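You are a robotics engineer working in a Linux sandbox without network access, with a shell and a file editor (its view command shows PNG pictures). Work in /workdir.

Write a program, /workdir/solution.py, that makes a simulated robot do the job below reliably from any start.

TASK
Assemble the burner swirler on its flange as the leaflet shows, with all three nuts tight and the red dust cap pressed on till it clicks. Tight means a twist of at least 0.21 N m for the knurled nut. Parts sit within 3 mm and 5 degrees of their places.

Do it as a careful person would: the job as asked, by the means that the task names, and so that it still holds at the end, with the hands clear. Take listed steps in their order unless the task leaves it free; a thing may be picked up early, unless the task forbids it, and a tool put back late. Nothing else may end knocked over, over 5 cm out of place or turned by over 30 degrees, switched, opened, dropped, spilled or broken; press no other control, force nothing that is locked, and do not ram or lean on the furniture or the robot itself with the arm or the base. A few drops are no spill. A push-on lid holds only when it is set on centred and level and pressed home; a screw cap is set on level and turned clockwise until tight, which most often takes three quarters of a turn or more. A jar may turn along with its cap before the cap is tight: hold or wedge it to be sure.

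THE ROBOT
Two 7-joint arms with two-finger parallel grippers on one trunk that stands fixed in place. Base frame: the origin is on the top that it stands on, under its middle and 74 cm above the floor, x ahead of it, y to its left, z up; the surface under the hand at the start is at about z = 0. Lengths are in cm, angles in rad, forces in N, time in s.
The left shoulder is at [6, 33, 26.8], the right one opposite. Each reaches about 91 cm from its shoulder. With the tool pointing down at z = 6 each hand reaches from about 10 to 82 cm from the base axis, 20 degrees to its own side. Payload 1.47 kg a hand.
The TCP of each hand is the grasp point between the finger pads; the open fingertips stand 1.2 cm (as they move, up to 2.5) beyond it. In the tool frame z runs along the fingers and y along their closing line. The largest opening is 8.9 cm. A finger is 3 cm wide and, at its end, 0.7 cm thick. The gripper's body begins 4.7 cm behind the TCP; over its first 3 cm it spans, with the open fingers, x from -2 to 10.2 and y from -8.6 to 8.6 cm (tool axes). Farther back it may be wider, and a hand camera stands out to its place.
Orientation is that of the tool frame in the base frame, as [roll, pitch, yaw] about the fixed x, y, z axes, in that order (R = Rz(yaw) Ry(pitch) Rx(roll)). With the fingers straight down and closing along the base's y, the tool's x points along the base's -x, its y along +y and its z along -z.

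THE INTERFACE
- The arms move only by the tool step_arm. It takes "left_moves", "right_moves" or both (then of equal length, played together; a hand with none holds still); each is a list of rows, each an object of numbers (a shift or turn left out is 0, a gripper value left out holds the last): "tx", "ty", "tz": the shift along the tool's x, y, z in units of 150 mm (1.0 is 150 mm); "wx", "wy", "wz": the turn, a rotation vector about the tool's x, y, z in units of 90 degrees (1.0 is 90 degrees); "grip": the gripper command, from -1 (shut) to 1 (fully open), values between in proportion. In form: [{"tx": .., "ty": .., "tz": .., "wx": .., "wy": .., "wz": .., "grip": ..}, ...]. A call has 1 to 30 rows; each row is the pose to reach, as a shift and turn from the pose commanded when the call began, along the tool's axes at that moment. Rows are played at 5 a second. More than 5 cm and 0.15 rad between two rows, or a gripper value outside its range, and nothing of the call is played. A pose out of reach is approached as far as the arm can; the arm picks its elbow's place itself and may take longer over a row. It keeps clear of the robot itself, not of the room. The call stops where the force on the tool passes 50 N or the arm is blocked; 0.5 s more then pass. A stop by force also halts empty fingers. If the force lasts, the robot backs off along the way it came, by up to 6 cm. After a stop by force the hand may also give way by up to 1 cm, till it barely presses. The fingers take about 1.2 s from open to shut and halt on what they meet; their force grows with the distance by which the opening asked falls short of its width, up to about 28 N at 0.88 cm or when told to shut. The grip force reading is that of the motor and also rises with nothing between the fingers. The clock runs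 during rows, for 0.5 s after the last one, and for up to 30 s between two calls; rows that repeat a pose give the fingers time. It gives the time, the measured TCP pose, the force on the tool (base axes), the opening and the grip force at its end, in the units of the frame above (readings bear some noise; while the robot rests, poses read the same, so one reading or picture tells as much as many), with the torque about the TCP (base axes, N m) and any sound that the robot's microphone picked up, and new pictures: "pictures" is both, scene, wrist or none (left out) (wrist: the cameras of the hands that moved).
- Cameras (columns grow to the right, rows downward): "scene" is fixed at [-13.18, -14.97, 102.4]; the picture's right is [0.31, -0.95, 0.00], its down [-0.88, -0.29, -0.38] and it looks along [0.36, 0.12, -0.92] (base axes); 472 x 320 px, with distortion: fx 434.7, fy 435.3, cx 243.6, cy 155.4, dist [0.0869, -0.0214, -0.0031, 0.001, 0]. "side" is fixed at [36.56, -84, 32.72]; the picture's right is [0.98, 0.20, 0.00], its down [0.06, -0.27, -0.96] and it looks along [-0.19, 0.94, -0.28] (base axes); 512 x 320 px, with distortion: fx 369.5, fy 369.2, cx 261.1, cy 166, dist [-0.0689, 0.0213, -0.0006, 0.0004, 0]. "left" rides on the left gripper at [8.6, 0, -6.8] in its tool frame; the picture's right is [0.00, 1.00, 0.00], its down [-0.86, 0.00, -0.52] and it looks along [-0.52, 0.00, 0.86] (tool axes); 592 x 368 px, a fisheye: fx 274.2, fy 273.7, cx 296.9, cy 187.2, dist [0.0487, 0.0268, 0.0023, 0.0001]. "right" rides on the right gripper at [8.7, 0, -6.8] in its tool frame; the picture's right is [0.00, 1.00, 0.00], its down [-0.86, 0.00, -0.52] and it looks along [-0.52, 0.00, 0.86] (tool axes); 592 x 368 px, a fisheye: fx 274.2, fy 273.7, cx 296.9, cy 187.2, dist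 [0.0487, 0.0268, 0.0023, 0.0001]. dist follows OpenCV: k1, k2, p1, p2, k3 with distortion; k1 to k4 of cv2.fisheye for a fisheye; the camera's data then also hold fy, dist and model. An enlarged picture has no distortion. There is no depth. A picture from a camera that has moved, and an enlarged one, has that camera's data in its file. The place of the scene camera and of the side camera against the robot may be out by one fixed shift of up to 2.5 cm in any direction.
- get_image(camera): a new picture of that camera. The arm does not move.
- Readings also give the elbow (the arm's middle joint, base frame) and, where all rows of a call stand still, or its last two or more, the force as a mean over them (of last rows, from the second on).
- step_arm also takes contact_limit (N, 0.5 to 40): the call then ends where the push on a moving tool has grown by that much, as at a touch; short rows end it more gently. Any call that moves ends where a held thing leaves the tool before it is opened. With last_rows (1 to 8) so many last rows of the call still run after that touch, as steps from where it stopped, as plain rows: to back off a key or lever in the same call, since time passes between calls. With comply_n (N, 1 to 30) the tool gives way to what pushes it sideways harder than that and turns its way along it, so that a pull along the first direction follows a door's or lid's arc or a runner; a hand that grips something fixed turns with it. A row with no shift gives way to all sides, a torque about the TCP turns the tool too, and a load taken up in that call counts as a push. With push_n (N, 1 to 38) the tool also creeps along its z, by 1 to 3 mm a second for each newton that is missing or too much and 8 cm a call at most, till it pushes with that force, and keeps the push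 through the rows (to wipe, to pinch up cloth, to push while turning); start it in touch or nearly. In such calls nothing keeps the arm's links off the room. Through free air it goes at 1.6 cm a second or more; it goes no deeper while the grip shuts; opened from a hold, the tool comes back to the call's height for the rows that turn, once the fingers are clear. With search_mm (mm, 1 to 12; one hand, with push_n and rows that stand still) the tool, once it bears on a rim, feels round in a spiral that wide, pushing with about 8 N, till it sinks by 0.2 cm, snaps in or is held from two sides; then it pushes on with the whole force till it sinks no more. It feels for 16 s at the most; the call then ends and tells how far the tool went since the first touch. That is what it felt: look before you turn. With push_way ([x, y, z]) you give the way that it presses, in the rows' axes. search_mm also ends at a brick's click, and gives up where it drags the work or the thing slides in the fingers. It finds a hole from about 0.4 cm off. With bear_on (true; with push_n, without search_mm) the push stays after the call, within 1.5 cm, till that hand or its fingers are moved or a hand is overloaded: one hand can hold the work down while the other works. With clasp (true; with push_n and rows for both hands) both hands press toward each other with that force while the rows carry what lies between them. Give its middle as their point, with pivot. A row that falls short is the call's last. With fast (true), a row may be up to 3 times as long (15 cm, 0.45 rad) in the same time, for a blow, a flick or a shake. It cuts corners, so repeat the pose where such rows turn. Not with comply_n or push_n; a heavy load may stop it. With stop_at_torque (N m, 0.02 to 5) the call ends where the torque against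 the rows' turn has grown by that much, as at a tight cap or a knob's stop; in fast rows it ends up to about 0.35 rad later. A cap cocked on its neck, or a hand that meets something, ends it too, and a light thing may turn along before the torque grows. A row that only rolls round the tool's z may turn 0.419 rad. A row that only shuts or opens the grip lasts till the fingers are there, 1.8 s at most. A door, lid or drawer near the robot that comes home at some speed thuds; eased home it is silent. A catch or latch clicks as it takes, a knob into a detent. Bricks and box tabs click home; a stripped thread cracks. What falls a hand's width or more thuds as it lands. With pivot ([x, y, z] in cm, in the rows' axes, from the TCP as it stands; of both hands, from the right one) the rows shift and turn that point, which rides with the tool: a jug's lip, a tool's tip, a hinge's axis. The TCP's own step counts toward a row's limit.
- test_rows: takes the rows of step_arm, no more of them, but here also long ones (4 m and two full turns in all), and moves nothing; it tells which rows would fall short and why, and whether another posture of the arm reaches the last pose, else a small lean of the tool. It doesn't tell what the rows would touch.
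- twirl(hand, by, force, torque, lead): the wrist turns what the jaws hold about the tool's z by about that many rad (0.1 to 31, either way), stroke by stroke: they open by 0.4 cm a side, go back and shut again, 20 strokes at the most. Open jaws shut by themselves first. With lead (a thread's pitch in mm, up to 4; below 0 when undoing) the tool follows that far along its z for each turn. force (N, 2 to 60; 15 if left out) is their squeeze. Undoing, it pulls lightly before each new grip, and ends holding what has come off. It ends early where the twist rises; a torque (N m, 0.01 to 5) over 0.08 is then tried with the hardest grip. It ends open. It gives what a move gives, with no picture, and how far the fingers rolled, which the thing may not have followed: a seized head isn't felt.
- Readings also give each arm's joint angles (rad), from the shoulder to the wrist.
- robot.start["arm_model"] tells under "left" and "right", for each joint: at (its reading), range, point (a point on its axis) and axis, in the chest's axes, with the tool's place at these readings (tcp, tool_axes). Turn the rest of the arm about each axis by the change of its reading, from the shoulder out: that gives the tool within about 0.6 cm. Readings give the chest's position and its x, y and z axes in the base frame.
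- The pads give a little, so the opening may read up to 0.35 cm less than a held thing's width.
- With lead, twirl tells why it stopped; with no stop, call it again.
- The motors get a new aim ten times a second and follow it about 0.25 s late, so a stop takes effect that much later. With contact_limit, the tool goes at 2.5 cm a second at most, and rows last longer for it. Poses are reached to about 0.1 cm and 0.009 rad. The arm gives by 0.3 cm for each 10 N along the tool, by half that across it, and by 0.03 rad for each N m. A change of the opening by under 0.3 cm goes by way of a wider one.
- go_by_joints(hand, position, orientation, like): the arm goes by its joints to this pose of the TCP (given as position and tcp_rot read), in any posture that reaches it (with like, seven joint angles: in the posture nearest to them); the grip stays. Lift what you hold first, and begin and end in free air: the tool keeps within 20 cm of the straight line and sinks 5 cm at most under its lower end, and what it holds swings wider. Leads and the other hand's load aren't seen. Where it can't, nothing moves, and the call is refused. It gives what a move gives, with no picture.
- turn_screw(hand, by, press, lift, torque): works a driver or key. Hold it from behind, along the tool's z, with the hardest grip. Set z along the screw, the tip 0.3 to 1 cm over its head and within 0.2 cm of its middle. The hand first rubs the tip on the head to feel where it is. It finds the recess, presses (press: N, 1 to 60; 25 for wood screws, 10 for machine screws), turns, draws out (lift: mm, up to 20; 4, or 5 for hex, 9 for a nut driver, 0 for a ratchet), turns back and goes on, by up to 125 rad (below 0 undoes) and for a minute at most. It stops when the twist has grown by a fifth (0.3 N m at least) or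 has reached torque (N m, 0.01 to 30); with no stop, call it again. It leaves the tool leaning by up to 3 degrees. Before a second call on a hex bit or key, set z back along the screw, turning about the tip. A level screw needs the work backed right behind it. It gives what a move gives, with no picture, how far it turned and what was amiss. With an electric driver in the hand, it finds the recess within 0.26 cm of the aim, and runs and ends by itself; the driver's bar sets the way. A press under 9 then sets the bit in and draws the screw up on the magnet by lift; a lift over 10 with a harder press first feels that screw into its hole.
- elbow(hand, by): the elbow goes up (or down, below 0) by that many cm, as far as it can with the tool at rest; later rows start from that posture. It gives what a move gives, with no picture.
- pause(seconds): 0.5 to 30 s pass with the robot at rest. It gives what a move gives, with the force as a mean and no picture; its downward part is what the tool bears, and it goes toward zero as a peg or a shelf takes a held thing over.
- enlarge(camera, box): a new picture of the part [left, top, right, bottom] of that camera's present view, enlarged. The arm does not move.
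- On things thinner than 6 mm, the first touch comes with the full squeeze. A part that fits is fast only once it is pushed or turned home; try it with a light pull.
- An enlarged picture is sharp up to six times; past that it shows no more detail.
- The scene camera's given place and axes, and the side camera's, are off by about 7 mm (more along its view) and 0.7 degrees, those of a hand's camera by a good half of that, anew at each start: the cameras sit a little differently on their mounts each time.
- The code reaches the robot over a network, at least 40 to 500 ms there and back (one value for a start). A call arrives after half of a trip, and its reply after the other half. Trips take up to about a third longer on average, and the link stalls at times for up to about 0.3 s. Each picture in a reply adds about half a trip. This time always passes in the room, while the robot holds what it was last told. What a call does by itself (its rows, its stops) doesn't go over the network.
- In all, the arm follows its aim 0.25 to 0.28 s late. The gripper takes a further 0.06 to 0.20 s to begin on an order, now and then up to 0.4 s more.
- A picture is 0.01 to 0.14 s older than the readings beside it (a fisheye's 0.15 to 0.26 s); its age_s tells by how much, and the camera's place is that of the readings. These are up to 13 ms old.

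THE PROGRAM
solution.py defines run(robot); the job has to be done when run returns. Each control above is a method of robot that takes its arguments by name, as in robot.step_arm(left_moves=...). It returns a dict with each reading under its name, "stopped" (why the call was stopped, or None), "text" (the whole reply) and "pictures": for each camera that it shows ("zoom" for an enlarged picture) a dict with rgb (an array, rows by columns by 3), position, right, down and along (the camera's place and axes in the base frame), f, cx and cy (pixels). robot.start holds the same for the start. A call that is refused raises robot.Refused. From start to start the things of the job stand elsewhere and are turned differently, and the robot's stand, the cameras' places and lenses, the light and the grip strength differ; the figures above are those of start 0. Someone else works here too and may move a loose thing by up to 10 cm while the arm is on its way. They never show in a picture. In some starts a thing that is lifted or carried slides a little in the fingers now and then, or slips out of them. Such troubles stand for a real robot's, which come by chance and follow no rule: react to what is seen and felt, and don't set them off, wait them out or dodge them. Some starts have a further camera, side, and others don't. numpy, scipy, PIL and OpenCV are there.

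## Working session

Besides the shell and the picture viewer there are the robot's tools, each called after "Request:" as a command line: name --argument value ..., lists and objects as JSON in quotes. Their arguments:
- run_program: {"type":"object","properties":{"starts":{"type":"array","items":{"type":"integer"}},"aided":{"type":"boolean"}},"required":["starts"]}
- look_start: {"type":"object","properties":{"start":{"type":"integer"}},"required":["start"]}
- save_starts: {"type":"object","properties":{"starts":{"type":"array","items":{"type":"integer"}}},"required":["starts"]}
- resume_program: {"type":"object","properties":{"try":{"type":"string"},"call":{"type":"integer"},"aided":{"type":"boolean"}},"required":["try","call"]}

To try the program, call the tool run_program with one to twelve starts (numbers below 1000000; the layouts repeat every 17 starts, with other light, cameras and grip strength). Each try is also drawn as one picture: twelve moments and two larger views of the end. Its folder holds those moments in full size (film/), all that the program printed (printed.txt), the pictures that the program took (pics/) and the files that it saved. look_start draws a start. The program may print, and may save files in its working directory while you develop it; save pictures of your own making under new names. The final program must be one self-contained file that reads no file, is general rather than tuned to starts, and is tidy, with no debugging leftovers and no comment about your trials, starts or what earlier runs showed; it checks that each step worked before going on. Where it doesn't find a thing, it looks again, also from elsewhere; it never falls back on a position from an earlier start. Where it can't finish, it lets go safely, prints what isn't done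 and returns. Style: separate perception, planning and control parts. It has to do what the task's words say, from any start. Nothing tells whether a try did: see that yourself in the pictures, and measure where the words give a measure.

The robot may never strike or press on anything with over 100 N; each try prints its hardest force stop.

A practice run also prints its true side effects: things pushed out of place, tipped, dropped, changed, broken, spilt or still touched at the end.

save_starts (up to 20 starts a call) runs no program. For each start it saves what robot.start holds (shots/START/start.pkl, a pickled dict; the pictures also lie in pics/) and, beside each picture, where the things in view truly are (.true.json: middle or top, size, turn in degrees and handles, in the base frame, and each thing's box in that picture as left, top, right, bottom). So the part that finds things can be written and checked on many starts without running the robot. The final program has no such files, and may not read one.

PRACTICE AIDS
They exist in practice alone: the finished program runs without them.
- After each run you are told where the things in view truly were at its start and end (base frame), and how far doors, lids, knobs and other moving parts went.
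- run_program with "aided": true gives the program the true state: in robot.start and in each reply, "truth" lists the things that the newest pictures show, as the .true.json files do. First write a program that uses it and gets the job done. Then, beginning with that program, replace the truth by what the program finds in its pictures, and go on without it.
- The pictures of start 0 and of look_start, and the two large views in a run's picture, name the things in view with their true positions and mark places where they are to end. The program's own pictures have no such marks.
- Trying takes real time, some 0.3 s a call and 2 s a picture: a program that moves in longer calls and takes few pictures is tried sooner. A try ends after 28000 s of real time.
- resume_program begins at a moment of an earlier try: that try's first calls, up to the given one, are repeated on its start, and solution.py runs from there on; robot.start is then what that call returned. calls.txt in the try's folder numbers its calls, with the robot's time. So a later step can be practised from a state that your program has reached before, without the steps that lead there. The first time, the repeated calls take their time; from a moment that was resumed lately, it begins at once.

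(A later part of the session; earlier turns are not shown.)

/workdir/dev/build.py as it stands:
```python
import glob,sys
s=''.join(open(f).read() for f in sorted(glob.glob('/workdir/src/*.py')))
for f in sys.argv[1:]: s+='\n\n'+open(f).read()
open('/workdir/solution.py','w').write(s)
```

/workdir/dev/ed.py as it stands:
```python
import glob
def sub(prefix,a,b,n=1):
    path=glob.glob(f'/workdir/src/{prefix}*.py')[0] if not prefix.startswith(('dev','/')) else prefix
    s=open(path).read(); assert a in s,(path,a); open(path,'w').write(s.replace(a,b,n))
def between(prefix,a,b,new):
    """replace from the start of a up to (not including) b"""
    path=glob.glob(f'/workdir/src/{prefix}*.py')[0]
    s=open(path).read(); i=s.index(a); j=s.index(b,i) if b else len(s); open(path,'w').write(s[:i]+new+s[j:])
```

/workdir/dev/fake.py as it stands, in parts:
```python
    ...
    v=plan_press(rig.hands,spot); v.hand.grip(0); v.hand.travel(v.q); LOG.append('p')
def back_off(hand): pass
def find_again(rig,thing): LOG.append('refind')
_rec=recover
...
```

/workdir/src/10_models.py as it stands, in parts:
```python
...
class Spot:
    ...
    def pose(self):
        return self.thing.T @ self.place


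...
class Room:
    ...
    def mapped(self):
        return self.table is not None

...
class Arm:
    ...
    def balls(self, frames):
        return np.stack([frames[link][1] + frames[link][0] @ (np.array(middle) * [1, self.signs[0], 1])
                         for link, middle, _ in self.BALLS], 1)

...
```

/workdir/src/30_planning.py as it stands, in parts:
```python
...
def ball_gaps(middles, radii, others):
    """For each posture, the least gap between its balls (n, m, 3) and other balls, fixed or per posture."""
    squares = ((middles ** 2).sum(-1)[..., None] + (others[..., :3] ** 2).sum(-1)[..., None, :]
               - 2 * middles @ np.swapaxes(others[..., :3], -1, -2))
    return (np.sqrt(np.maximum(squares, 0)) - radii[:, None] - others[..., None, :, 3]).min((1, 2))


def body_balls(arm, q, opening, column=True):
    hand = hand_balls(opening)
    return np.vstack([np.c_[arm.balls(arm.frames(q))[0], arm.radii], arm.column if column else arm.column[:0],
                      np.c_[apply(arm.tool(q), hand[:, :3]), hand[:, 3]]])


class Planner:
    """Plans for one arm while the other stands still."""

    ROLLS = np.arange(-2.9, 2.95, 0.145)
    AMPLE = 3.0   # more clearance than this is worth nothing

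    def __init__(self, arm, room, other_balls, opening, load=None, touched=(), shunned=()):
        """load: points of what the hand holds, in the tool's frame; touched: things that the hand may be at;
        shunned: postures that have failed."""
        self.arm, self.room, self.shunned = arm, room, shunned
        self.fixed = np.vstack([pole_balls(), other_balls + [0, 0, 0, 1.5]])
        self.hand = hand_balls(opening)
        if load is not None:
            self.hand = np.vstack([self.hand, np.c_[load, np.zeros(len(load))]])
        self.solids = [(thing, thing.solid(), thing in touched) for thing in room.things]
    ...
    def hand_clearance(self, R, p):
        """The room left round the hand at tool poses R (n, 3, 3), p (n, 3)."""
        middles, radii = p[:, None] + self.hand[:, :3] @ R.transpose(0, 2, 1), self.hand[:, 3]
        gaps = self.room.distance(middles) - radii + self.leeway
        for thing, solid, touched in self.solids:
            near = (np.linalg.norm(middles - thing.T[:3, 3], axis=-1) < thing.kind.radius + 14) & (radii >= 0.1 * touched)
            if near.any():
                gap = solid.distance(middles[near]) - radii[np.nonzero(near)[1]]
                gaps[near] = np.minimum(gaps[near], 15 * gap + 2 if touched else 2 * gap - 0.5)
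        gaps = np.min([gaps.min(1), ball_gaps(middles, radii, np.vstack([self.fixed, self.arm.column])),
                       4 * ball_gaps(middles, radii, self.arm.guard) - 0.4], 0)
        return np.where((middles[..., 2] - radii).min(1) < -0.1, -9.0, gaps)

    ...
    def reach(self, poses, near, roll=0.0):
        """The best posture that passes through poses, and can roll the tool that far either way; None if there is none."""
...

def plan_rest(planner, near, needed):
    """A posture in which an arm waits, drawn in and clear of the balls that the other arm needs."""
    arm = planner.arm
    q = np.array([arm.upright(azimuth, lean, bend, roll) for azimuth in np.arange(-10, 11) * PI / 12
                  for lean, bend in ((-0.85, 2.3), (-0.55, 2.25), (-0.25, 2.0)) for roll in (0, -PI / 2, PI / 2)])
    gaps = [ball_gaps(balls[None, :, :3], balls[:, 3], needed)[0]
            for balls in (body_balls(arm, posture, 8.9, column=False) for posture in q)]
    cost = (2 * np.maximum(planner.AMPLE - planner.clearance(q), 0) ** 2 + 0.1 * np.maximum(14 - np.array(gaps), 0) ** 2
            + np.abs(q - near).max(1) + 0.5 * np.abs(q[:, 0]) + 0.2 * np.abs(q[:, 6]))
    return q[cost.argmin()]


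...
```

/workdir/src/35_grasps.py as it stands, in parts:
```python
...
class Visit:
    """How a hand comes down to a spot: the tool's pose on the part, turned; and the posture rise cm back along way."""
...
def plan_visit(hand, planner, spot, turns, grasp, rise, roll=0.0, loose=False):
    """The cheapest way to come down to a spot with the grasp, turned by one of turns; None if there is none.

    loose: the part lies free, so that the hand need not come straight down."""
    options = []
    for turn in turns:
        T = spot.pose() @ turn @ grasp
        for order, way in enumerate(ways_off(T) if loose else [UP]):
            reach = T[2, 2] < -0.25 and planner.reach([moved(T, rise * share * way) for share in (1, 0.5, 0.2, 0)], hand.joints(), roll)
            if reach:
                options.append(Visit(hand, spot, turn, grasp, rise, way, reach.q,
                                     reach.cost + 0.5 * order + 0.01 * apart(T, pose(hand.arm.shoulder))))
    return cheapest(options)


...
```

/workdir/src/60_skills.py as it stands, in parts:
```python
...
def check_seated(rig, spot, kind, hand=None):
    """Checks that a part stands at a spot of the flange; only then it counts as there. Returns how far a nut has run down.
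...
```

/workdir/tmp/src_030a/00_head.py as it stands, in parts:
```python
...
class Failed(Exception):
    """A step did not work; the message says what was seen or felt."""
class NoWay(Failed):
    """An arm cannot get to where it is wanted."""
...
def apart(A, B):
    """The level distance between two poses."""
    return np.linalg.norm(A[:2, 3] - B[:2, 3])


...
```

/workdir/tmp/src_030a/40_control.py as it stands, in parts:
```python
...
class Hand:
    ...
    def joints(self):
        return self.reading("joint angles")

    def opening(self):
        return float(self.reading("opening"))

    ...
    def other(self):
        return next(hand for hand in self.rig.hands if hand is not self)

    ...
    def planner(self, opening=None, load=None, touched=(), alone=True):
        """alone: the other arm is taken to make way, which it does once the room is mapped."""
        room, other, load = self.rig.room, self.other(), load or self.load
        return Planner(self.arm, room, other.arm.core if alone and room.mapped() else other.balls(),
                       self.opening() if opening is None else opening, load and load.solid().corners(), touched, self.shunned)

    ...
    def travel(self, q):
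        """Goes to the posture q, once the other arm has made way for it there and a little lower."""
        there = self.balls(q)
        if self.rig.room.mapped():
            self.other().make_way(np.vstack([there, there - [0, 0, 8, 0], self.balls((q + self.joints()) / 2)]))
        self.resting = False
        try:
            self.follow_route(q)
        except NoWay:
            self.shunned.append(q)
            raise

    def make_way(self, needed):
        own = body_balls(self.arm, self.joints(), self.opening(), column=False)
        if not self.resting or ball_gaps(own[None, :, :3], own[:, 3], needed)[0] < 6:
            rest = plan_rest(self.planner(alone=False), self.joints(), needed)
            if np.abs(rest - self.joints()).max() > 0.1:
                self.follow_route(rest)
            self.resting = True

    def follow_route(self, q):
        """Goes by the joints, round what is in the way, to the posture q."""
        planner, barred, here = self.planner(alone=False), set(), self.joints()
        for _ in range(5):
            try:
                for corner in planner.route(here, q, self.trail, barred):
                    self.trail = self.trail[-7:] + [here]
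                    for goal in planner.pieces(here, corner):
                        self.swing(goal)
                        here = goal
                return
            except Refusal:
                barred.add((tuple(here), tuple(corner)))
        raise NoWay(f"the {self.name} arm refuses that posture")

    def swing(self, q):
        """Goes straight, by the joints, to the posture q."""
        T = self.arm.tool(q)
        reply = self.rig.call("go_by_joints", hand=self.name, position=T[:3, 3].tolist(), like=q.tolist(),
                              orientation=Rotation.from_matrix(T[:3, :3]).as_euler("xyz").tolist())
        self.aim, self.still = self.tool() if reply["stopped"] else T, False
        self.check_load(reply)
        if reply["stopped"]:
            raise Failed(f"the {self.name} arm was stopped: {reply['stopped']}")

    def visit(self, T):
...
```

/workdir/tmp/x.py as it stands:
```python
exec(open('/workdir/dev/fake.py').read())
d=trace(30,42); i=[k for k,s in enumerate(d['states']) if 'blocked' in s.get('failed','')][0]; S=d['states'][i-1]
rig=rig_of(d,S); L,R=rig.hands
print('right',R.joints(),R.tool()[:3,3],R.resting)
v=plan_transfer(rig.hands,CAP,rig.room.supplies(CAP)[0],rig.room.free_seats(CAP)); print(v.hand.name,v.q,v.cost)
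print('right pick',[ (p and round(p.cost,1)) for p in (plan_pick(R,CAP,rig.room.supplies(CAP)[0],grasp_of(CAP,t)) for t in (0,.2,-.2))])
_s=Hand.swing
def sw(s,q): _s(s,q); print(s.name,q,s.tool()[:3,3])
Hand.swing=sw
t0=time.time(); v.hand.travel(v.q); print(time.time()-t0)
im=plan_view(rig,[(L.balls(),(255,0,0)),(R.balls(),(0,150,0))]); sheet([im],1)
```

View /workdir/tmp/a.png

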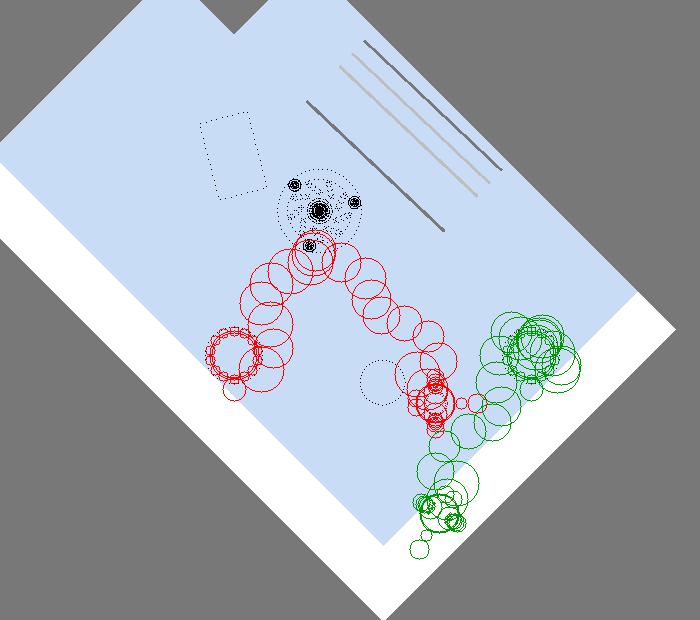

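```bash
cd /workdir; export OMP_NUM_THREADS=1; cat > tmp/e5.py <<'EOF'
import sys; sys.path.insert(0,'/workdir/dev')
from ed import *
sub('30','''    AMPLE = 3.0   # more clearance than this is worth nothing
''','''    AMPLE = 3.0     # more clearance than this is worth nothing
    CEILING = 66.0  # the hand stays well under the head of the camera pole
''')
sub('30','''4 * ball_gaps(middles, radii, self.arm.guard) - 0.4], 0)''','''4 * ball_gaps(middles, radii, self.arm.guard) - 0.4, self.CEILING - p[:, 2]], 0)''')
sub('30','''def plan_rest(planner, near, needed):
    """A posture in which an arm waits, drawn in and clear of the balls that the other arm needs."""''','''def plan_rests(planner, near, needed):
    """Postures, best first, in which an arm waits, drawn in and clear of the balls that the other arm needs."""''')
sub('30','''    return q[cost.argmin()]
''','''    return q[np.argsort(cost)[:(cost < cost.min() + 12).sum()]]
''')
between('40','        there = self.balls(q)\n','    def follow_route','''        there = self.balls(q)
        try:
            if self.rig.room.mapped():
                self.other().make_way(np.vstack([there, there - [0, 0, 8, 0], self.balls((q + self.joints()) / 2)]))
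            self.resting = False
            self.follow_route(q)
        except NoWay:
            self.shunned.append(q)
            raise

    def make_way(self, needed):
        own = body_balls(self.arm, self.joints(), self.opening(), column=False)
        if self.resting and ball_gaps(own[None, :, :3], own[:, 3], needed)[0] > 6:
            return
        for rest in plan_rests(self.planner(alone=False), self.joints(), needed)[:12:4]:
            with suppress(NoWay):
                if np.abs(rest - self.joints()).max() > 0.1:
                    self.follow_route(rest)
                self.resting = True
                return
        raise NoWay(f"the {self.name} arm cannot make way")

''')
sub('40','''                barred.add((tuple(here), tuple(corner)))
''','''                barred.add((tuple(here), tuple(corner)))
                if np.abs(self.joints() - here).max() > 0.05:
                    here = self.joints()
''')
sub('40','''            raise Failed(f"the {self.name} arm was stopped: {reply['stopped']}")
''','''            raise (Refusal if "robot's body" in reply["stopped"] else Failed)(f"the {self.name} arm was {reply['stopped']}")
''')
sub('35','''                options.append(Visit(hand, spot, turn, grasp, rise, way, reach.q,
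                                     reach.cost + 0.5 * order + 0.01 * apart(T, pose(hand.arm.shoulder))))
''','''                own, other = (apart(T, pose(each.arm.shoulder)) for each in (hand, hand.other()))
                cost = reach.cost + 0.5 * order + 0.01 * own + 0.25 * np.clip(own - other - 12, 0, 10)
                options.append(Visit(hand, spot, turn, grasp, rise, way, reach.q, cost))
''')
EOF
python3 tmp/e5.py; python3 tmp/x.py 2>&1 | tail -9; cat dev/t_job.py
```

```text
right [ 0.5  -0.25  0.02  2.    0.01  1.39  1.57] [ 41.09 -12.62  33.4 ] True
left [ 0.49  1.1   1.55  2.16 -1.18  1.3   1.02] 5.341251568449385
right pick [np.float64(3.8), np.float64(3.8), np.float64(4.5)]
right [ 2.33 -0.55 -0.52  1.45 -0.26  1.52  0.57] [11.53  5.51 63.57]
right [ 2.18 -0.77  0.19  1.81  0.25  1.6   0.56] [-20.06 -19.67  56.84]
right [ 2.62 -0.25  0.    2.    0.    1.39  0.  ] [-29.08 -12.74  33.34]
left [ 0.38  0.45  1.07  1.83 -0.5   1.62  0.29] [22.23 -6.01 18.34]
left [ 0.49  1.1   1.55  2.16 -1.18  1.3   1.02] [ -4.63 -11.83   8.84]
7.4065186977386475
exec(open('/workdir/dev/fake.py').read())
TRIES=6
for n in map(int,sys.argv[1:]):
    d=layout_trace(n)
    if not d: print(n,'no state'); continue
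    rig=rig_of(d); t0=time.time(); out=''; STAT['legs']=0
    for kind in STEPS:
        LOG.clear()
        try:
            while seats:=rig.room.free_seats(kind): fit_one(rig,kind,seats)
        except Failed as e: LOG.append('FAIL')
        out+=' | '+' '.join(LOG).replace(' >','>')
        for h in rig.hands: h.load=None
    print(n,out.replace('l0> ','').replace('r0> ',''),'legs',STAT['legs'],'%.0fs'%(time.time()-t0),flush=True)
```

```bash
cd /workdir; export OMP_NUM_THREADS=1; python3 - <<'EOF'
import sys; sys.path.insert(0,'/workdir/dev')
from ed import *
sub('35','''                cost = reach.cost + 0.5 * order + 0.01 * own + 0.25 * np.clip(own - other - 12, 0, 10)
''','''                cost = reach.cost + 0.5 * order + 0.01 * own + 0.3 * np.clip(30 - other, 0, 7)
''')
sub('/workdir/dev/fake.py',"def back_off(hand): pass","def back_off(hand): pass\ndef check_seated(*a): pass")
EOF
python3 tmp/x.py 2>&1 | tail -5; (timeout 550 python3 dev/t_job.py 0 2 4 6 8 10 12 14 16 > tmp/o1.txt 2>&1 &); timeout 550 python3 dev/t_job.py 1 3 5 7 9 11 13 15 | cut -c1-250; sleep 20; cut -c1-250 tmp/o1.txt
```

```text
right pick [np.float64(3.8), np.float64(3.8), np.float64(4.5)]
left [-0.   -0.25  0.    2.    0.    1.39  0.  ] [46.53 33.   33.34]
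right [ 1.51 -0.79 -0.3   2.7  -0.76  1.38 -2.03] [ 27.11 -14.16  23.52]
right [ 2.37 -0.65 -0.42  3.01 -0.36  0.77 -2.03] [ -4.63 -11.83   8.84]
4.571915149688721
1  | | | | | r0c3> tr1.6 r0c5> tr1.6 r0c5> tr1.6 | | r0c3> p legs 55 17s
3  | l0c3> l0c3> l0c3>c3 l0c3>c3 | | l-28c4> | | tl1.6 tr1.6 l0c3>c3 tl1.6 | l-12c4> | p legs 48 13s
5  | l0c3> l0c3> l0c3> l0c4> l0c4> l-12c3> l-12c3> l-12c3> l-12c3> | | | | tl1.6 l0c3> tl1.6 r0c3> tr1.6 | l-20> | l-12c4 _l-12(25,-8) L0 p legs 52 26s
7  | l0c4> l-12> l-12c3> r0c5> r0c5> l-12c4> l-20c4> l-28> r-28c4>c3 | l0>c3 | l0>c3 | | l0c3> tl1.6 l-12c4> tl1.6 r-35/c3 _r-35(48,-34) L0 r0>c3 tr1.6 | l0c3> | l0c3> p legs 73 32s
9  | l0>c3 l0>c3 l0>c3 l0>c3 | | | | tl1.6 l0c3> tl1.6 l0c4>c3 tl1.6 | | l-28c5> p legs 47 20s
11  | | | l0c3> | | l0c3> tl1.6 l0c4> tl1.6 r-12c3> tr1.6 | l-12c3> | l-12c3 _l-12(39,60) L0 p legs 60 26s
13  | | | | | l0c3> tl1.6 l0c3> tl1.6 r0c3> tr1.6 | l-20> | r0c3> p legs 59 27s
15  | | l0c3> | | | tl1.6 tl1.6 l0c3> tl1.6 | | p legs 42 13s
0  | r0c3> r0c3> r0c4> r-12c3> r-12c3> l-12c3> l-28> r-28c4> l-27c3 _l-27(39,34) L0 l0>c5 | l0c3> | l-12c3> | l0c3> | l0c4> tl1.6 r0c4> tr1.6 r-27/c10 _r-27(48,-38) L0 r0>c3 tr1.2 | r-28c8> | l0c4> p legs 86 71s
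2  | l0c3> l0c3> l0c3> l0c3> l-12> l-12> l-12> l-12>c3 | l-20c5> | l-20> | | tl1.6 l0c3> tl1.6 l-35/c4 _l-35(25,-5) L0 l0>c3 tl1.6 | | p legs 52 42s
4  | l0c3> l0c3> l0c4> l0c4>c3 l-12> l-12c3> l-20> l-12c3>c3 | l0>c3 | | l0c3> | tl1.6 tl1.6 l0>c3 tl1.6 | l0c3> | l0c3> p legs 39 16s
6  | | l0c4> | | | r0c3> tr1.6 r-28c3> tr1.6 r48/c8 _r48(25,-2) L0 tr1.6 | | l0c5> p legs 62 30s
8  | | | | | l0c3> tl1.6 r0c4> tr1.6 l-36> tr1.6 | | r0c4> p legs 59 19s
```

```bash
cd /workdir; sleep 45; tail -4 tmp/o1.txt | cut -c1-250; python3 dev/build.py dev/f_probe.py dev/f_trace.py
```

```text
6  | | l0c4> | | | r0c3> tr1.6 r-28c3> tr1.6 r48/c8 _r48(25,-2) L0 tr1.6 | | l0c5> p legs 62 30s
8  | | | | | l0c3> tl1.6 r0c4> tr1.6 l-36> tr1.6 | | r0c4> p legs 59 19s
10  | | | | | l0c3> tl1.6 l0c3> tl1.6 r-12c4> tr1.6 | | r0c4> p legs 57 23s
12  | r0c3> r0c3> l-12> l-12> l-12c3> l-20c3> l-20c3> l-28> l-20c5>c3 | | | | tr1.6 l0c3> tl1.6 l-20c3> tl1.6 | | l0c3> p legs 54 19s
```

Request:
run_program --starts '[54,53,59,40,38,43,46,48,49,47,51,58]' --aided true

```text
start 54: the program ran to its end; ended at 633 s after 325 calls; force stops 0; side effects: bs vane2 is still touched; picture: runs/031_start54/film.png
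truly, at the start (base frame, cm): burner flange middle [30.4, 15.8, 3.5], turned -82.0 degrees; swirl vane middle [30.1, 46.2, 3.2], turned 32.0 degrees; swirl vane middle [32.0, 43.2, 3.2], turned 32.0 degrees; swirl vane middle [33.9, 40.1, 3.2], turned 32.0 degrees; swirl vane middle [35.8, 37.1, 3.2], turned 32.0 degrees; swirl vane middle [37.7, 34.0, 3.2], turned 32.0 degrees; swirl vane middle [26.4, 41.8, 3.2], turned 32.0 degrees; swirl vane middle [28.3, 38.8, 3.2], turned 32.0 degrees; swirl vane middle [30.3, 35.7, 3.2], turned 32.0 degrees; swirl vane middle [32.2, 32.7, 3.2], turned 32.0 degrees; hub cone middle [37.3, 59.5, 1.6], turned -9.0 degrees; fuel nozzle middle [16.7, 28.9, 1.6], turned -170.0 degrees; outlet cover middle [43.5, -9.9, 2.0], turned 178.0 degrees; copper seal ring middle [14.1, 47.5, 0.5], turned 52.0 degrees; knurled nut middle [31.4, 1.5, 0.8], turned -165.0 degrees; knurled nut middle [50.0, -31.8, 0.8], turned -119.0 degrees
truly, at the end (base frame, cm): burner flange middle [30.4, 15.8, 3.5], turned -82.0 degrees; swirl vane middle [30.1, 46.2, 3.2], turned 32.0 degrees; swirl vane middle [32.0, 43.2, 3.2], turned 32.0 degrees; swirl vane middle [46.7, -33.0, 30.3], turned -1.0 degrees; swirl vane middle [29.4, 10.8, 3.0], turned 118.0 degrees; swirl vane middle [35.3, 17.4, 3.0], turned 58.0 degrees; swirl vane middle [26.4, 41.8, 3.2], turned 32.0 degrees; swirl vane middle [28.3, 38.8, 3.2], turned 32.0 degrees; swirl vane middle [30.3, 35.7, 3.2], turned 32.0 degrees; swirl vane middle [32.2, 32.7, 3.2], turned 32.0 degrees; hub cone middle [37.3, 59.5, 1.6], turned -9.0 degrees; fuel nozzle middle [16.7, 28.9, 1.6], turned -170.0 degrees; outlet cover middle [43.5, -9.9, 2.0], turned 178.0 degrees; copper seal ring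 middle [14.1, 47.5, 0.5], turned 52.0 degrees; knurled nut middle [31.4, 1.5, 0.8], turned -165.0 degrees; knurled nut middle [50.0, -31.8, 0.8], turned -119.0 degrees
Trying again: the vane is gone from the fingers or its place.
Trying again: the right hand finds no place to set the vane down.
Trying again: the right hand cannot bring the vane to its place.
Trying again: the right hand finds no place to set the vane down.
Trying again: the right hand cannot bring the vane to its place.
Trying again: the right hand finds no place to set the vane down.
Trying again: the right hand cannot bring the vane to its place.
Trying again: the right hand finds no place to set the vane down.
Trying again: the right hand cannot bring the vane to its place.
Trying again: the right hand finds no place to set the vane down.
Trying again: the right hand cannot bring the vane to its place.
Trying again: the right hand finds no place to set the vane down.
Trying again: the right hand cannot bring the vane to its place.
Not done: a vane could not be fitted (the right hand finds no place to set the vane down). Still to be fitted: vane, hub cone, nozzle, cover, nut, copper ring, dust cap.
calls 325 real 786

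start 53: the program ran to its end; ended at 1644 s after 1040 calls; force stops 0; side effects: none; picture: runs/031_start53/film.png
truly, at the start (base frame, cm): burner flange middle [31.0, 19.7, 3.5], turned 177.0 degrees; swirl vane middle [25.8, 49.0, 3.2], turned 17.0 degrees; swirl vane middle [26.8, 45.5, 3.2], turned 17.0 degrees; swirl vane middle [27.9, 42.1, 3.2], turned 17.0 degrees; swirl vane middle [28.9, 38.6, 3.2], turned 17.0 degrees; swirl vane middle [30.0, 35.2, 3.2], turned 17.0 degrees; swirl vane middle [21.1, 45.7, 3.2], turned 17.0 degrees; swirl vane middle [22.2, 42.2, 3.2], turned 17.0 degrees; swirl vane middle [23.2, 38.8, 3.2], turned 17.0 degrees; swirl vane middle [24.3, 35.4, 3.2], turned 17.0 degrees; hub cone middle [4.7, 45.3, 1.6], turned 145.0 degrees; fuel nozzle middle [20.6, 77.4, 1.6], turned 156.0 degrees; outlet cover middle [22.5, -1.5, 2.0], turned -12.0 degrees; copper seal ring middle [31.0, 62.3, 0.5], turned -150.0 degrees; knurled nut middle [9.8, 24.9, 0.8], turned -155.0 degrees; knurled nut middle [41.3, 4.3, 0.8], turned 57.0 degrees
truly, at the end (base frame, cm): burner flange middle [30.9, 19.9, 3.5], turned 177.0 degrees; swirl vane middle [34.7, 16.3, 3.0], turned -2.0 degrees; swirl vane middle [35.0, 23.1, 3.0], turned 78.0 degrees; swirl vane middle [31.6, 14.7, 3.0], turned -43.0 degrees; swirl vane middle [28.2, 15.4, 3.0], turned -83.0 degrees; swirl vane middle [36.1, 19.6, 3.0], turned 37.0 degrees; swirl vane middle [32.0, 24.9, 3.0], turned -62.0 degrees; swirl vane middle [28.5, 24.4, 3.0], turned -22.0 degrees; swirl vane middle [26.1, 21.8, 3.0], turned 18.0 degrees; swirl vane middle [26.0, 18.3, 3.0], turned 57.0 degrees; hub cone middle [30.9, 19.9, 2.6], turned -22.0 degrees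; fuel nozzle middle [31.0, 19.9, 4.6], turned 167.0 degrees; outlet cover middle [29.9, 20.5, 6.9], turned 57.0 degrees; copper seal ring middle [30.8, 19.9, 5.9], turned 87.0 degrees; knurled nut middle [24.2, 24.2, 6.4], turned -101.0 degrees; knurled nut middle [30.5, 11.9, 6.4], turned 8.0 degrees
calls 1003 real 1578

start 59: the program ran to its end; ended at 1620 s after 1051 calls; force stops 0; side effects: none; picture: runs/031_start59/film.png
truly, at the start (base frame, cm): burner flange middle [38.4, 13.5, 3.5], turned -45.0 degrees; swirl vane middle [58.0, 32.4, 3.2], turned -75.0 degrees; swirl vane middle [54.5, 31.5, 3.2], turned -75.0 degrees; swirl vane middle [51.1, 30.6, 3.2], turned -75.0 degrees; swirl vane middle [47.6, 29.7, 3.2], turned -75.0 degrees; swirl vane middle [44.1, 28.7, 3.2], turned -75.0 degrees; swirl vane middle [54.9, 37.2, 3.2], turned -75.0 degrees; swirl vane middle [51.4, 36.3, 3.2], turned -75.0 degrees; swirl vane middle [47.9, 35.3, 3.2], turned -75.0 degrees; swirl vane middle [44.5, 34.4, 3.2], turned -75.0 degrees; hub cone middle [53.7, 60.8, 1.6], turned -127.0 degrees; fuel nozzle middle [33.0, 26.9, 1.6], turned -11.0 degrees; outlet cover middle [23.1, -3.1, 2.0], turned -158.0 degrees; copper seal ring middle [38.6, 49.9, 0.5], turned 149.0 degrees; knurled nut middle [-1.2, 14.7, 0.8], turned -53.0 degrees; knurled nut middle [14.0, 24.7, 0.8], turned 139.0 degrees
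truly, at the end (base frame, cm): burner flange middle [38.4, 13.5, 3.5], turned -46.0 degrees; swirl vane middle [33.2, 13.9, 3.0], turned -145.0 degrees; swirl vane middle [34.7, 17.2, 3.0], turned -5.0 degrees; swirl vane middle [34.2, 10.5, 3.0], turned -105.0 degrees; swirl vane middle [41.3, 17.8, 3.0], turned 94.0 degrees; swirl vane middle [43.4, 14.9, 3.0], turned -126.0 degrees; swirl vane middle [37.9, 18.7, 3.0], turned -46.0 degrees; swirl vane middle [37.1, 8.4, 3.0], turned -65.0 degrees; swirl vane middle [43.1, 11.4, 3.0], turned -166.0 degrees; swirl vane middle [40.6, 8.8, 3.0], turned -26.0 degrees; fuel nozzle middle [38.4, 13.5, 4.6], turned -3.0 degrees; outlet cover middle [38.7, 12.5, 6.9], turned -165.0 degrees; copper seal ring middle [38.4, 13.5, 5.9], turned 88.0 degrees; knurled nut middle [40.4, 5.8, 6.4], turned -126.0 degrees; knurled nut middle [44.1, 19.1, 6.4], turned 115.0 degrees; knurled nut middle [30.7, 15.7, 6.4], turned 152.0 degrees
calls 1011 real 1569

start 40: the program ran to its end; ended at 1585 s after 1064 calls; force stops 0; side effects: none; picture: runs/031_start40/film.png
truly, at the start (base frame, cm): burner flange middle [36.8, 17.0, 3.5], turned -136.0 degrees; swirl vane middle [55.1, 40.4, 3.2], turned -53.0 degrees; swirl vane middle [52.3, 38.2, 3.2], turned -53.0 degrees; swirl vane middle [49.4, 36.0, 3.2], turned -53.0 degrees; swirl vane middle [46.5, 33.8, 3.2], turned -53.0 degrees; swirl vane middle [43.7, 31.6, 3.2], turned -53.0 degrees; swirl vane middle [50.4, 43.6, 3.2], turned -53.0 degrees; swirl vane middle [47.5, 41.4, 3.2], turned -53.0 degrees; swirl vane middle [44.7, 39.2, 3.2], turned -53.0 degrees; swirl vane middle [41.8, 37.0, 3.2], turned -53.0 degrees; hub cone middle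 [71.2, 30.3, 1.6], turned -66.0 degrees; fuel nozzle middle [54.0, 53.7, 1.6], turned -18.0 degrees; outlet cover middle [23.0, -3.3, 2.0], turned 132.0 degrees; copper seal ring middle [57.4, 31.1, 0.5], turned 57.0 degrees; knurled nut middle [-7.3, -4.0, 0.8], turned -77.0 degrees; knurled nut middle [17.0, -26.2, 0.8], turned 110.0 degrees
truly, at the end (base frame, cm): burner flange middle [36.8, 17.0, 3.5], turned -137.0 degrees; swirl vane middle [33.9, 21.3, 3.0], turned -15.0 degrees; swirl vane middle [32.1, 14.8, 3.0], turned -115.0 degrees; swirl vane middle [40.5, 20.6, 3.0], turned -97.0 degrees; swirl vane middle [42.0, 17.4, 3.0], turned -137.0 degrees; swirl vane middle [31.8, 18.3, 3.0], turned 24.0 degrees; swirl vane middle [37.3, 22.1, 3.0], turned -55.0 degrees; swirl vane middle [41.1, 13.9, 3.0], turned -177.0 degrees; swirl vane middle [38.1, 11.9, 3.0], turned -36.0 degrees; swirl vane middle [34.6, 12.3, 3.0], turned -76.0 degrees; hub cone middle [36.8, 17.0, 2.6], turned -83.0 degrees; fuel nozzle middle [36.8, 17.0, 4.6], turned -100.0 degrees; outlet cover middle [35.8, 16.6, 6.9], turned 103.0 degrees; copper seal ring middle [36.9, 16.9, 5.9], turned 41.0 degrees; knurled nut middle [39.1, 24.6, 6.4], turned -152.0 degrees; knurled nut middle [29.0, 15.1, 6.4], turned 77.0 degrees
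calls 1027 real 1522

start 38: the program ran to its end; ended at 1699 s after 1050 calls; force stops 0; side effects: none; picture: runs/031_start38/film.png
truly, at the start (base frame, cm): burner flange middle [27.1, 17.9, 3.5], turned -115.0 degrees; swirl vane middle [25.4, 49.2, 3.2], turned 6.0 degrees; swirl vane middle [25.7, 45.6, 3.2], turned 6.0 degrees; swirl vane middle [26.0, 42.0, 3.2], turned 6.0 degrees; swirl vane middle [26.4, 38.4, 3.2], turned 6.0 degrees; swirl vane middle [26.7, 34.8, 3.2], turned 6.0 degrees; swirl vane middle [20.2, 46.9, 3.2], turned 6.0 degrees; swirl vane middle [20.5, 43.3, 3.2], turned 6.0 degrees; swirl vane middle [20.8, 39.7, 3.2], turned 6.0 degrees; swirl vane middle [21.2, 36.1, 3.2], turned 6.0 degrees; hub cone middle [34.4, 34.0, 1.6], turned 179.0 degrees; fuel nozzle middle [19.1, 62.3, 1.6], turned 14.0 degrees; outlet cover middle [12.8, -15.1, 2.0], turned 178.0 degrees; copper seal ring middle [11.0, 58.4, 0.5], turned 14.0 degrees; knurled nut middle [20.9, -2.3, 0.8], turned -166.0 degrees; knurled nut middle [41.0, -19.3, 0.8], turned -33.0 degrees
truly, at the end (base frame, cm): burner flange middle [27.1, 18.0, 3.5], turned -116.0 degrees; swirl vane middle [30.1, 13.7, 3.0], turned -14.0 degrees; swirl vane middle [32.1, 16.6, 3.0], turned 25.0 degrees; swirl vane middle [26.6, 12.9, 3.0], turned -54.0 degrees; swirl vane middle [31.8, 20.2, 3.0], turned 65.0 degrees; swirl vane middle [29.3, 22.7, 3.0], turned -74.0 degrees; swirl vane middle [25.8, 23.0, 3.0], turned -35.0 degrees; swirl vane middle [22.9, 21.0, 3.0], turned 6.0 degrees; swirl vane middle [23.4, 14.4, 3.0], turned -95.0 degrees; swirl vane middle [21.9, 17.6, 3.0], turned 45.0 degrees; hub cone middle [27.0, 18.0, 2.6],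 turned 27.0 degrees; fuel nozzle middle [27.0, 18.0, 4.6], turned -94.0 degrees; outlet cover middle [28.2, 17.5, 6.9], turned -116.0 degrees; copper seal ring middle [11.0, 58.4, 0.5], turned 14.0 degrees; knurled nut middle [24.7, -4.7, 0.8], turned -132.0 degrees; knurled nut middle [20.5, 13.5, 6.4], turned 23.0 degrees
Trying again: the flange is not where it was.
Trying again: the flange is not where it was.
Trying again: the flange is not where it was.
Trying again: the flange is not where it was.
Trying again: the flange is not where it was.
Trying again: the flange is not where it was.
Trying again: the flange is not where it was.
Trying again: the flange is not where it was.
Trying again: the flange is not where it was.
Trying again: the flange is not where it was.
Trying again: the flange is not where it was.
Trying again: the flange is not where it was.
Trying again: the flange is not where it was.
Not done: a nut could not be fitted (the flange is not where it was). Still to be fitted: nut, copper ring, dust cap.
calls 1023 real 1657

start 43: the program ran to its end; ended at 1564 s after 1043 calls; force stops 0; side effects: none; picture: runs/031_start43/film.png
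truly, at the start (base frame, cm): burner flange middle [30.4, 20.7, 3.5], turned -88.0 degrees; swirl vane middle [38.1, 50.1, 3.2], turned -6.0 degrees; swirl vane middle [37.7, 46.5, 3.2], turned -6.0 degrees; swirl vane middle [37.3, 42.9, 3.2], turned -6.0 degrees; swirl vane middle [36.9, 39.4, 3.2], turned -6.0 degrees; swirl vane middle [36.5, 35.8, 3.2], turned -6.0 degrees; swirl vane middle [32.6, 48.9, 3.2], turned -6.0 degrees; swirl vane middle [32.2, 45.3, 3.2], turned -6.0 degrees; swirl vane middle [31.8, 41.8, 3.2], turned -6.0 degrees; swirl vane middle [31.4, 38.2, 3.2], turned -6.0 degrees; hub cone middle [13.6, 65.7, 1.6], turned -25.0 degrees; fuel nozzle middle [35.6, 59.0, 1.6], turned -65.0 degrees; outlet cover middle [20.5, -1.7, 2.0], turned -160.0 degrees; copper seal ring middle [22.4, 70.1, 0.5], turned -86.0 degrees; knurled nut middle [21.8, -30.2, 0.8], turned 21.0 degrees; knurled nut middle [41.7, 2.3, 0.8], turned 53.0 degrees
truly, at the end (base frame, cm): burner flange middle [30.4, 20.8, 3.5], turned -89.0 degrees; swirl vane middle [30.2, 26.0, 3.0], turned -48.0 degrees; swirl vane middle [33.6, 24.9, 3.0], turned -89.0 degrees; swirl vane middle [32.3, 16.0, 3.0], turned -29.0 degrees; swirl vane middle [35.0, 18.4, 3.0], turned 12.0 degrees; swirl vane middle [28.8, 15.9, 3.0], turned -69.0 degrees; swirl vane middle [35.5, 21.9, 3.0], turned -128.0 degrees; swirl vane middle [26.0, 18.1, 3.0], turned -109.0 degrees; swirl vane middle [26.9, 24.7, 3.0], turned -8.0 degrees; swirl vane middle [25.3, 21.5, 3.0], turned 32.0 degrees; hub cone middle [30.4, 20.8, 2.6], turned -150.0 degrees; fuel nozzle middle [30.3, 20.8, 4.6], turned -123.0 degrees; outlet cover middle [29.9, 19.9, 6.9], turned 151.0 degrees; copper seal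 ring middle [30.4, 20.9, 5.9], turned 148.0 degrees; knurled nut middle [26.2, 27.7, 6.4], turned 118.0 degrees; knurled nut middle [38.4, 21.0, 6.4], turned 58.0 degrees
calls 1006 real 1533

start 46: the program ran to its end; ended at 1743 s after 1019 calls; force stops 0; side effects: none; picture: runs/031_start46/film.png
truly, at the start (base frame, cm): burner flange middle [24.3, 10.1, 3.5], turned 20.0 degrees; swirl vane middle [21.8, 44.5, 3.2], turned 12.0 degrees; swirl vane middle [22.6, 41.0, 3.2], turned 12.0 degrees; swirl vane middle [23.4, 37.5, 3.2], turned 12.0 degrees; swirl vane middle [24.1, 34.0, 3.2], turned 12.0 degrees; swirl vane middle [24.9, 30.5, 3.2], turned 12.0 degrees; swirl vane middle [16.9, 41.6, 3.2], turned 12.0 degrees; swirl vane middle [17.7, 38.1, 3.2], turned 12.0 degrees; swirl vane middle [18.5, 34.6, 3.2], turned 12.0 degrees; swirl vane middle [19.2, 31.1, 3.2], turned 12.0 degrees; hub cone middle [26.4, 61.6, 1.6], turned -175.0 degrees; fuel nozzle middle [34.0, 26.1, 1.6], turned 117.0 degrees; outlet cover middle [38.9, -31.5, 2.0], turned -148.0 degrees; copper seal ring middle [34.7, 55.0, 0.5], turned 33.0 degrees; knurled nut middle [20.5, -34.4, 0.8], turned -147.0 degrees; knurled nut middle [28.3, -11.5, 0.8], turned 28.0 degrees
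truly, at the end (base frame, cm): burner flange middle [24.3, 10.2, 3.5], turned 20.0 degrees; swirl vane middle [25.1, 15.3, 3.0], turned -59.0 degrees; swirl vane middle [21.7, 14.6, 3.0], turned -20.0 degrees; swirl vane middle [28.3, 6.9, 3.0], turned 0.0 degrees; swirl vane middle [28.2, 13.6, 3.0], turned 79.0 degrees; swirl vane middle [29.5, 10.3, 3.0], turned 40.0 degrees; swirl vane middle [25.2, 5.1, 3.0], turned -40.0 degrees; swirl vane middle [21.7, 5.7, 3.0], turned -81.0 degrees; swirl vane middle [19.5, 8.4, 3.0], turned 60.0 degrees; swirl vane middle [19.4, 11.9, 3.0], turned 20.0 degrees; hub cone middle [24.3, 10.2, 2.6], turned 99.0 degrees; fuel nozzle middle [24.3, 10.3, 4.6], turned 54.0 degrees; outlet cover middle [25.3, 10.0, 6.9], turned -100.0 degrees; copper seal ring middle [24.3, 10.2, 5.9], turned -98.0 degrees; knurled nut middle [21.6, 17.7, 6.4], turned 119.0 degrees; knurled nut middle [19.1, 4.1, 6.4], turned 55.0 degrees
calls 982 real 1643

start 48: the program ran to its end; ended at 1493 s after 1057 calls; force stops 0; side effects: none; picture: runs/031_start48/film.png
truly, at the start (base frame, cm): burner flange middle [25.9, 21.5, 3.5], turned -85.0 degrees; swirl vane middle [25.3, 50.2, 3.2], turned 4.0 degrees; swirl vane middle [25.5, 46.6, 3.2], turned 4.0 degrees; swirl vane middle [25.8, 43.0, 3.2], turned 4.0 degrees; swirl vane middle [26.0, 39.4, 3.2], turned 4.0 degrees; swirl vane middle [26.2, 35.8, 3.2], turned 4.0 degrees; swirl vane middle [20.0, 48.1, 3.2], turned 4.0 degrees; swirl vane middle [20.2, 44.5, 3.2], turned 4.0 degrees; swirl vane middle [20.5, 40.9, 3.2], turned 4.0 degrees; swirl vane middle [20.7, 37.3, 3.2], turned 4.0 degrees; hub cone middle [36.9, 56.6, 1.6], turned 51.0 degrees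; fuel nozzle middle [35.9, 36.9, 1.6], turned 145.0 degrees; outlet cover middle [16.5, -0.4, 2.0], turned 163.0 degrees; copper seal ring middle [6.5, 46.3, 0.5], turned 63.0 degrees; knurled nut middle [39.2, -6.9, 0.8], turned -52.0 degrees; knurled nut middle [48.3, -12.1, 0.8], turned 68.0 degrees
truly, at the end (base frame, cm): burner flange middle [25.9, 21.5, 3.5], turned -86.0 degrees; swirl vane middle [30.6, 19.3, 3.0], turned 16.0 degrees; swirl vane middle [30.9, 22.8, 3.0], turned -125.0 degrees; swirl vane middle [28.2, 16.8, 3.0], turned -24.0 degrees; swirl vane middle [24.6, 16.5, 3.0], turned -64.0 degrees; swirl vane middle [25.4, 26.7, 3.0], turned -45.0 degrees; swirl vane middle [28.9, 25.8, 3.0], turned -85.0 degrees; swirl vane middle [22.2, 25.2, 3.0], turned -5.0 degrees; swirl vane middle [21.7, 18.5, 3.0], turned -105.0 degrees; swirl vane middle [20.8, 22.0, 3.0], turned 35.0 degrees; hub cone middle [25.9, 21.5, 2.6], turned -50.0 degrees; fuel nozzle middle [25.9, 21.6, 4.6], turned 112.0 degrees; outlet cover middle [25.4, 20.5, 6.9], turned 154.0 degrees; copper seal ring middle [25.9, 21.5, 5.9], turned -84.0 degrees; knurled nut middle [33.9, 22.1, 6.4], turned -71.0 degrees; knurled nut middle [21.4, 28.1, 6.4], turned 167.0 degrees
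calls 1020 real 1477

start 49: the program ran to its end; ended at 1411 s after 1021 calls; force stops 0; side effects: none; picture: runs/031_start49/film.png
truly, at the start (base frame, cm): burner flange middle [35.2, 16.2, 3.5], turned -74.0 degrees; swirl vane middle [40.3, 47.0, 3.2], turned -16.0 degrees; swirl vane middle [39.3, 43.5, 3.2], turned -16.0 degrees; swirl vane middle [38.4, 40.1, 3.2], turned -16.0 degrees; swirl vane middle [37.4, 36.6, 3.2], turned -16.0 degrees; swirl vane middle [36.4, 33.1, 3.2], turned -16.0 degrees; swirl vane middle [34.6, 46.7, 3.2], turned -16.0 degrees; swirl vane middle [33.6, 43.3, 3.2], turned -16.0 degrees; swirl vane middle [32.7, 39.8, 3.2], turned -16.0 degrees; swirl vane middle [31.7, 36.3, 3.2], turned -16.0 degrees; hub cone middle [23.2, 52.8, 1.6], turned 40.0 degrees; fuel nozzle middle [40.4, 59.6, 1.6], turned 179.0 degrees; outlet cover middle [19.1, -7.4, 2.0], turned 97.0 degrees; copper seal ring middle [32.1, 59.2, 0.5], turned -84.0 degrees; knurled nut middle [16.6, 11.7, 0.8], turned -52.0 degrees; knurled nut middle [47.1, -20.3, 0.8], turned 122.0 degrees
truly, at the end (base frame, cm): burner flange middle [35.2, 16.3, 3.5], turned -75.0 degrees; swirl vane middle [40.2, 15.1, 3.0], turned -155.0 degrees; swirl vane middle [37.3, 21.1, 3.0], turned -74.0 degrees; swirl vane middle [33.8, 21.3, 3.0], turned -35.0 degrees; swirl vane middle [30.0, 15.8, 3.0], turned -135.0 degrees; swirl vane middle [30.9, 19.2, 3.0], turned 5.0 degrees; swirl vane middle [31.5, 12.6, 3.0], turned -94.0 degrees; swirl vane middle [34.8, 11.2, 3.0], turned -54.0 degrees; swirl vane middle [39.8, 18.6, 3.0], turned 65.0 degrees; swirl vane middle [38.2, 12.1, 3.0], turned -15.0 degrees; hub cone middle [35.2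, 16.3, 2.6], turned 17.0 degrees; fuel nozzle middle [35.2, 16.3, 4.6], turned 112.0 degrees; outlet cover middle [35.0, 15.3, 6.9], turned 165.0 degrees; copper seal ring middle [35.2, 16.4, 5.9], turned 161.0 degrees; knurled nut middle [29.5, 22.0, 6.4], turned -33.0 degrees; knurled nut middle [42.9, 18.4, 6.4], turned -156.0 degrees
calls 984 real 1452

start 47: the program ran to its end; ended at 1977 s after 1230 calls; force stops 0; side effects: none; picture: runs/031_start47/film.png
truly, at the start (base frame, cm): burner flange middle [35.2, 16.1, 3.5], turned -133.0 degrees; swirl vane middle [50.6, 40.4, 3.2], turned -50.0 degrees; swirl vane middle [47.8, 38.1, 3.2], turned -50.0 degrees; swirl vane middle [45.1, 35.8, 3.2], turned -50.0 degrees; swirl vane middle [42.3, 33.5, 3.2], turned -50.0 degrees; swirl vane middle [39.6, 31.1, 3.2], turned -50.0 degrees; swirl vane middle [45.7, 43.4, 3.2], turned -50.0 degrees; swirl vane middle [42.9, 41.1, 3.2], turned -50.0 degrees; swirl vane middle [40.2, 38.8, 3.2], turned -50.0 degrees; swirl vane middle [37.4, 36.4, 3.2], turned -50.0 degrees; hub cone middle [63.2, 23.8, 1.6], turned -4.0 degrees; fuel nozzle middle [50.5, 53.7, 1.6], turned 90.0 degrees; outlet cover middle [21.8, -1.2, 2.0], turned 44.0 degrees; copper seal ring middle [74.1, 27.5, 0.5], turned -81.0 degrees; knurled nut middle [9.8, -12.1, 0.8], turned 21.0 degrees; knurled nut middle [13.3, -15.9, 0.8], turned 116.0 degrees
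truly, at the end (base frame, cm): burner flange middle [35.2, 16.3, 3.5], turned -135.0 degrees; swirl vane middle [30.1, 17.5, 3.0], turned -153.0 degrees; swirl vane middle [40.3, 16.8, 3.0], turned -134.0 degrees; swirl vane middle [36.6, 11.3, 3.0], turned -33.0 degrees; swirl vane middle [38.7, 20.0, 3.0], turned 87.0 degrees; swirl vane middle [35.5, 21.4, 3.0], turned -54.0 degrees; swirl vane middle [39.4, 13.4, 3.0], turned -173.0 degrees; swirl vane middle [32.1, 20.5, 3.0], turned 166.0 degrees; swirl vane middle [33.1, 11.5, 3.0], turned -74.0 degrees; swirl vane middle [30.7, 13.9, 3.0], turned -114.0 degrees; fuel nozzle middle [35.2, 16.2, 4.6], turned 8.0 degrees; outlet cover middle [35.4, 17.3, 6.9], turned -15.0 degrees; copper seal ring middle [35.1, 16.2, 5.9], turned -24.0 degrees; knurled nut middle [37.2, 24.0, 6.4], turned 92.0 degrees; knurled nut middle [27.4, 14.2, 6.4], turned 107.0 degrees; knurled nut middle [40.8, 10.6, 6.4], turned 96.0 degrees
Trying again: the nut does not bear the twist that is asked for.
calls 1183 real 1889

start 51: the program ran to its end; ended at 2259 s after 1182 calls; force stops 0; side effects: none; picture: runs/031_start51/film.png
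truly, at the start (base frame, cm): burner flange middle [18.9, 6.2, 3.5], turned 82.0 degrees; swirl vane middle [22.5, 35.7, 3.2], turned 0.0 degrees; swirl vane middle [22.5, 32.1, 3.2], turned 0.0 degrees; swirl vane middle [22.5, 28.5, 3.2], turned 0.0 degrees; swirl vane middle [22.5, 24.9, 3.2], turned 0.0 degrees; swirl vane middle [22.5, 21.3, 3.2], turned 0.0 degrees; swirl vane middle [17.1, 33.9, 3.2], turned 0.0 degrees; swirl vane middle [17.1, 30.3, 3.2], turned 0.0 degrees; swirl vane middle [17.1, 26.7, 3.2], turned 0.0 degrees; swirl vane middle [17.1, 23.1, 3.2], turned 0.0 degrees; hub cone middle [29.9, 27.7, 1.6], turned -17.0 degrees; fuel nozzle middle [15.9, 49.0, 1.6], turned -150.0 degrees; outlet cover middle [23.0, -16.9, 2.0], turned -88.0 degrees; copper seal ring middle [1.7, 23.7, 0.5], turned -18.0 degrees; knurled nut middle [1.6, -18.8, 0.8], turned 71.0 degrees; knurled nut middle [15.0, -31.4, 0.8], turned 96.0 degrees
truly, at the end (base frame, cm): burner flange middle [18.9, 6.3, 3.5], turned 82.0 degrees; swirl vane middle [17.7, 11.3, 3.0], turned -37.0 degrees; swirl vane middle [23.7, 8.3, 3.0], turned 63.0 degrees; swirl vane middle [21.8, 1.9, 3.0], turned -18.0 degrees; swirl vane middle [21.3, 10.9, 3.0], turned -78.0 degrees; swirl vane middle [18.3, 1.1, 3.0], turned -58.0 degrees; swirl vane middle [13.7, 6.0, 3.0], turned 43.0 degrees; swirl vane middle [14.8, 9.4, 3.0], turned 2.0 degrees; swirl vane middle [15.1, 2.7, 3.0], turned 83.0 degrees; swirl vane middle [23.9, 4.8, 3.0], turned 22.0 degrees; hub cone middle [19.0, 6.3, 2.6], turned -66.0 degrees; fuel nozzle middle [19.0, 6.3, 4.6], turned 69.0 degrees; outlet cover middle [19.6, 7.2, 6.9], turned -38.0 degrees; copper seal ring middle [18.9, 6.3, 5.9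], turned 65.0 degrees; knurled nut middle [21.9, -1.1, 6.4], turned 95.0 degrees; knurled nut middle [11.0, 7.4, 6.4], turned 84.0 degrees
Trying again: the vane does not sit in its place.
Trying again: the left arm refuses that posture.
Trying again: the left arm refuses that posture.
Trying again: the left arm refuses that posture.
calls 1129 real 2154

start 58: the program ran to its end; ended at 2014 s after 1262 calls; force stops 0; side effects: none; picture: runs/031_start58/film.png
truly, at the start (base frame, cm): burner flange middle [24.9, 17.0, 3.5], turned -94.0 degrees; swirl vane middle [22.5, 45.7, 3.2], turned 0.0 degrees; swirl vane middle [22.5, 42.1, 3.2], turned 0.0 degrees; swirl vane middle [22.5, 38.5, 3.2], turned 0.0 degrees; swirl vane middle [22.5, 34.9, 3.2], turned 0.0 degrees; swirl vane middle [22.5, 31.3, 3.2], turned 0.0 degrees; swirl vane middle [17.1, 43.9, 3.2], turned 0.0 degrees; swirl vane middle [17.1, 40.3, 3.2], turned 0.0 degrees; swirl vane middle [17.1, 36.7, 3.2], turned 0.0 degrees; swirl vane middle [17.1, 33.1, 3.2], turned 0.0 degrees; hub cone middle [27.0, 55.0, 1.6], turned 29.0 degrees; fuel nozzle middle [29.3, 63.6, 1.6], turned 154.0 degrees; outlet cover middle [22.4, -9.5, 2.0], turned 171.0 degrees; copper seal ring middle [19.4, 53.2, 0.5], turned 22.0 degrees; knurled nut middle [14.9, -26.9, 0.8], turned 1.0 degrees; knurled nut middle [9.4, -19.7, 0.8], turned -82.0 degrees
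truly, at the end (base frame, cm): burner flange middle [24.8, 17.1, 3.5], turned -95.0 degrees; swirl vane middle [29.2, 14.2, 3.0], turned 7.0 degrees; swirl vane middle [26.3, 12.1, 3.0], turned -34.0 degrees; swirl vane middle [22.7, 12.4, 3.0], turned -74.0 degrees; swirl vane middle [28.4, 20.9, 3.0], turned 86.0 degrees; swirl vane middle [30.0, 17.7, 3.0], turned 46.0 degrees; swirl vane middle [25.2, 22.3, 3.0], turned -54.0 degrees; swirl vane middle [21.8, 21.3, 3.0], turned -14.0 degrees; swirl vane middle [19.7, 18.3, 3.0], turned 26.0 degrees; swirl vane middle [20.2, 14.8, 3.0], turned 66.0 degrees; hub cone middle [24.8, 17.1, 2.6], turned 18.0 degrees; fuel nozzle middle [24.9, 17.1, 4.6], turned 7.0 degrees; outlet cover middle [24.1, 16.1, 6.9], turned 145.0 degrees; copper seal ring middle [24.8, 17.1, 5.9], turned 5.0 degrees; knurled nut middle [21.4, 24.4, 6.4], turned 32.0 degrees; knurled nut middle [20.2, 10.5, 6.4], turned -160.0 degrees
Trying again: the cover is gone from the fingers or its place.
Trying again: the flange is not where it was.
Trying again: the flange is not where it was.
Trying again: the nut does not show clearly in the fingers.
calls 1225 real 2020
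```

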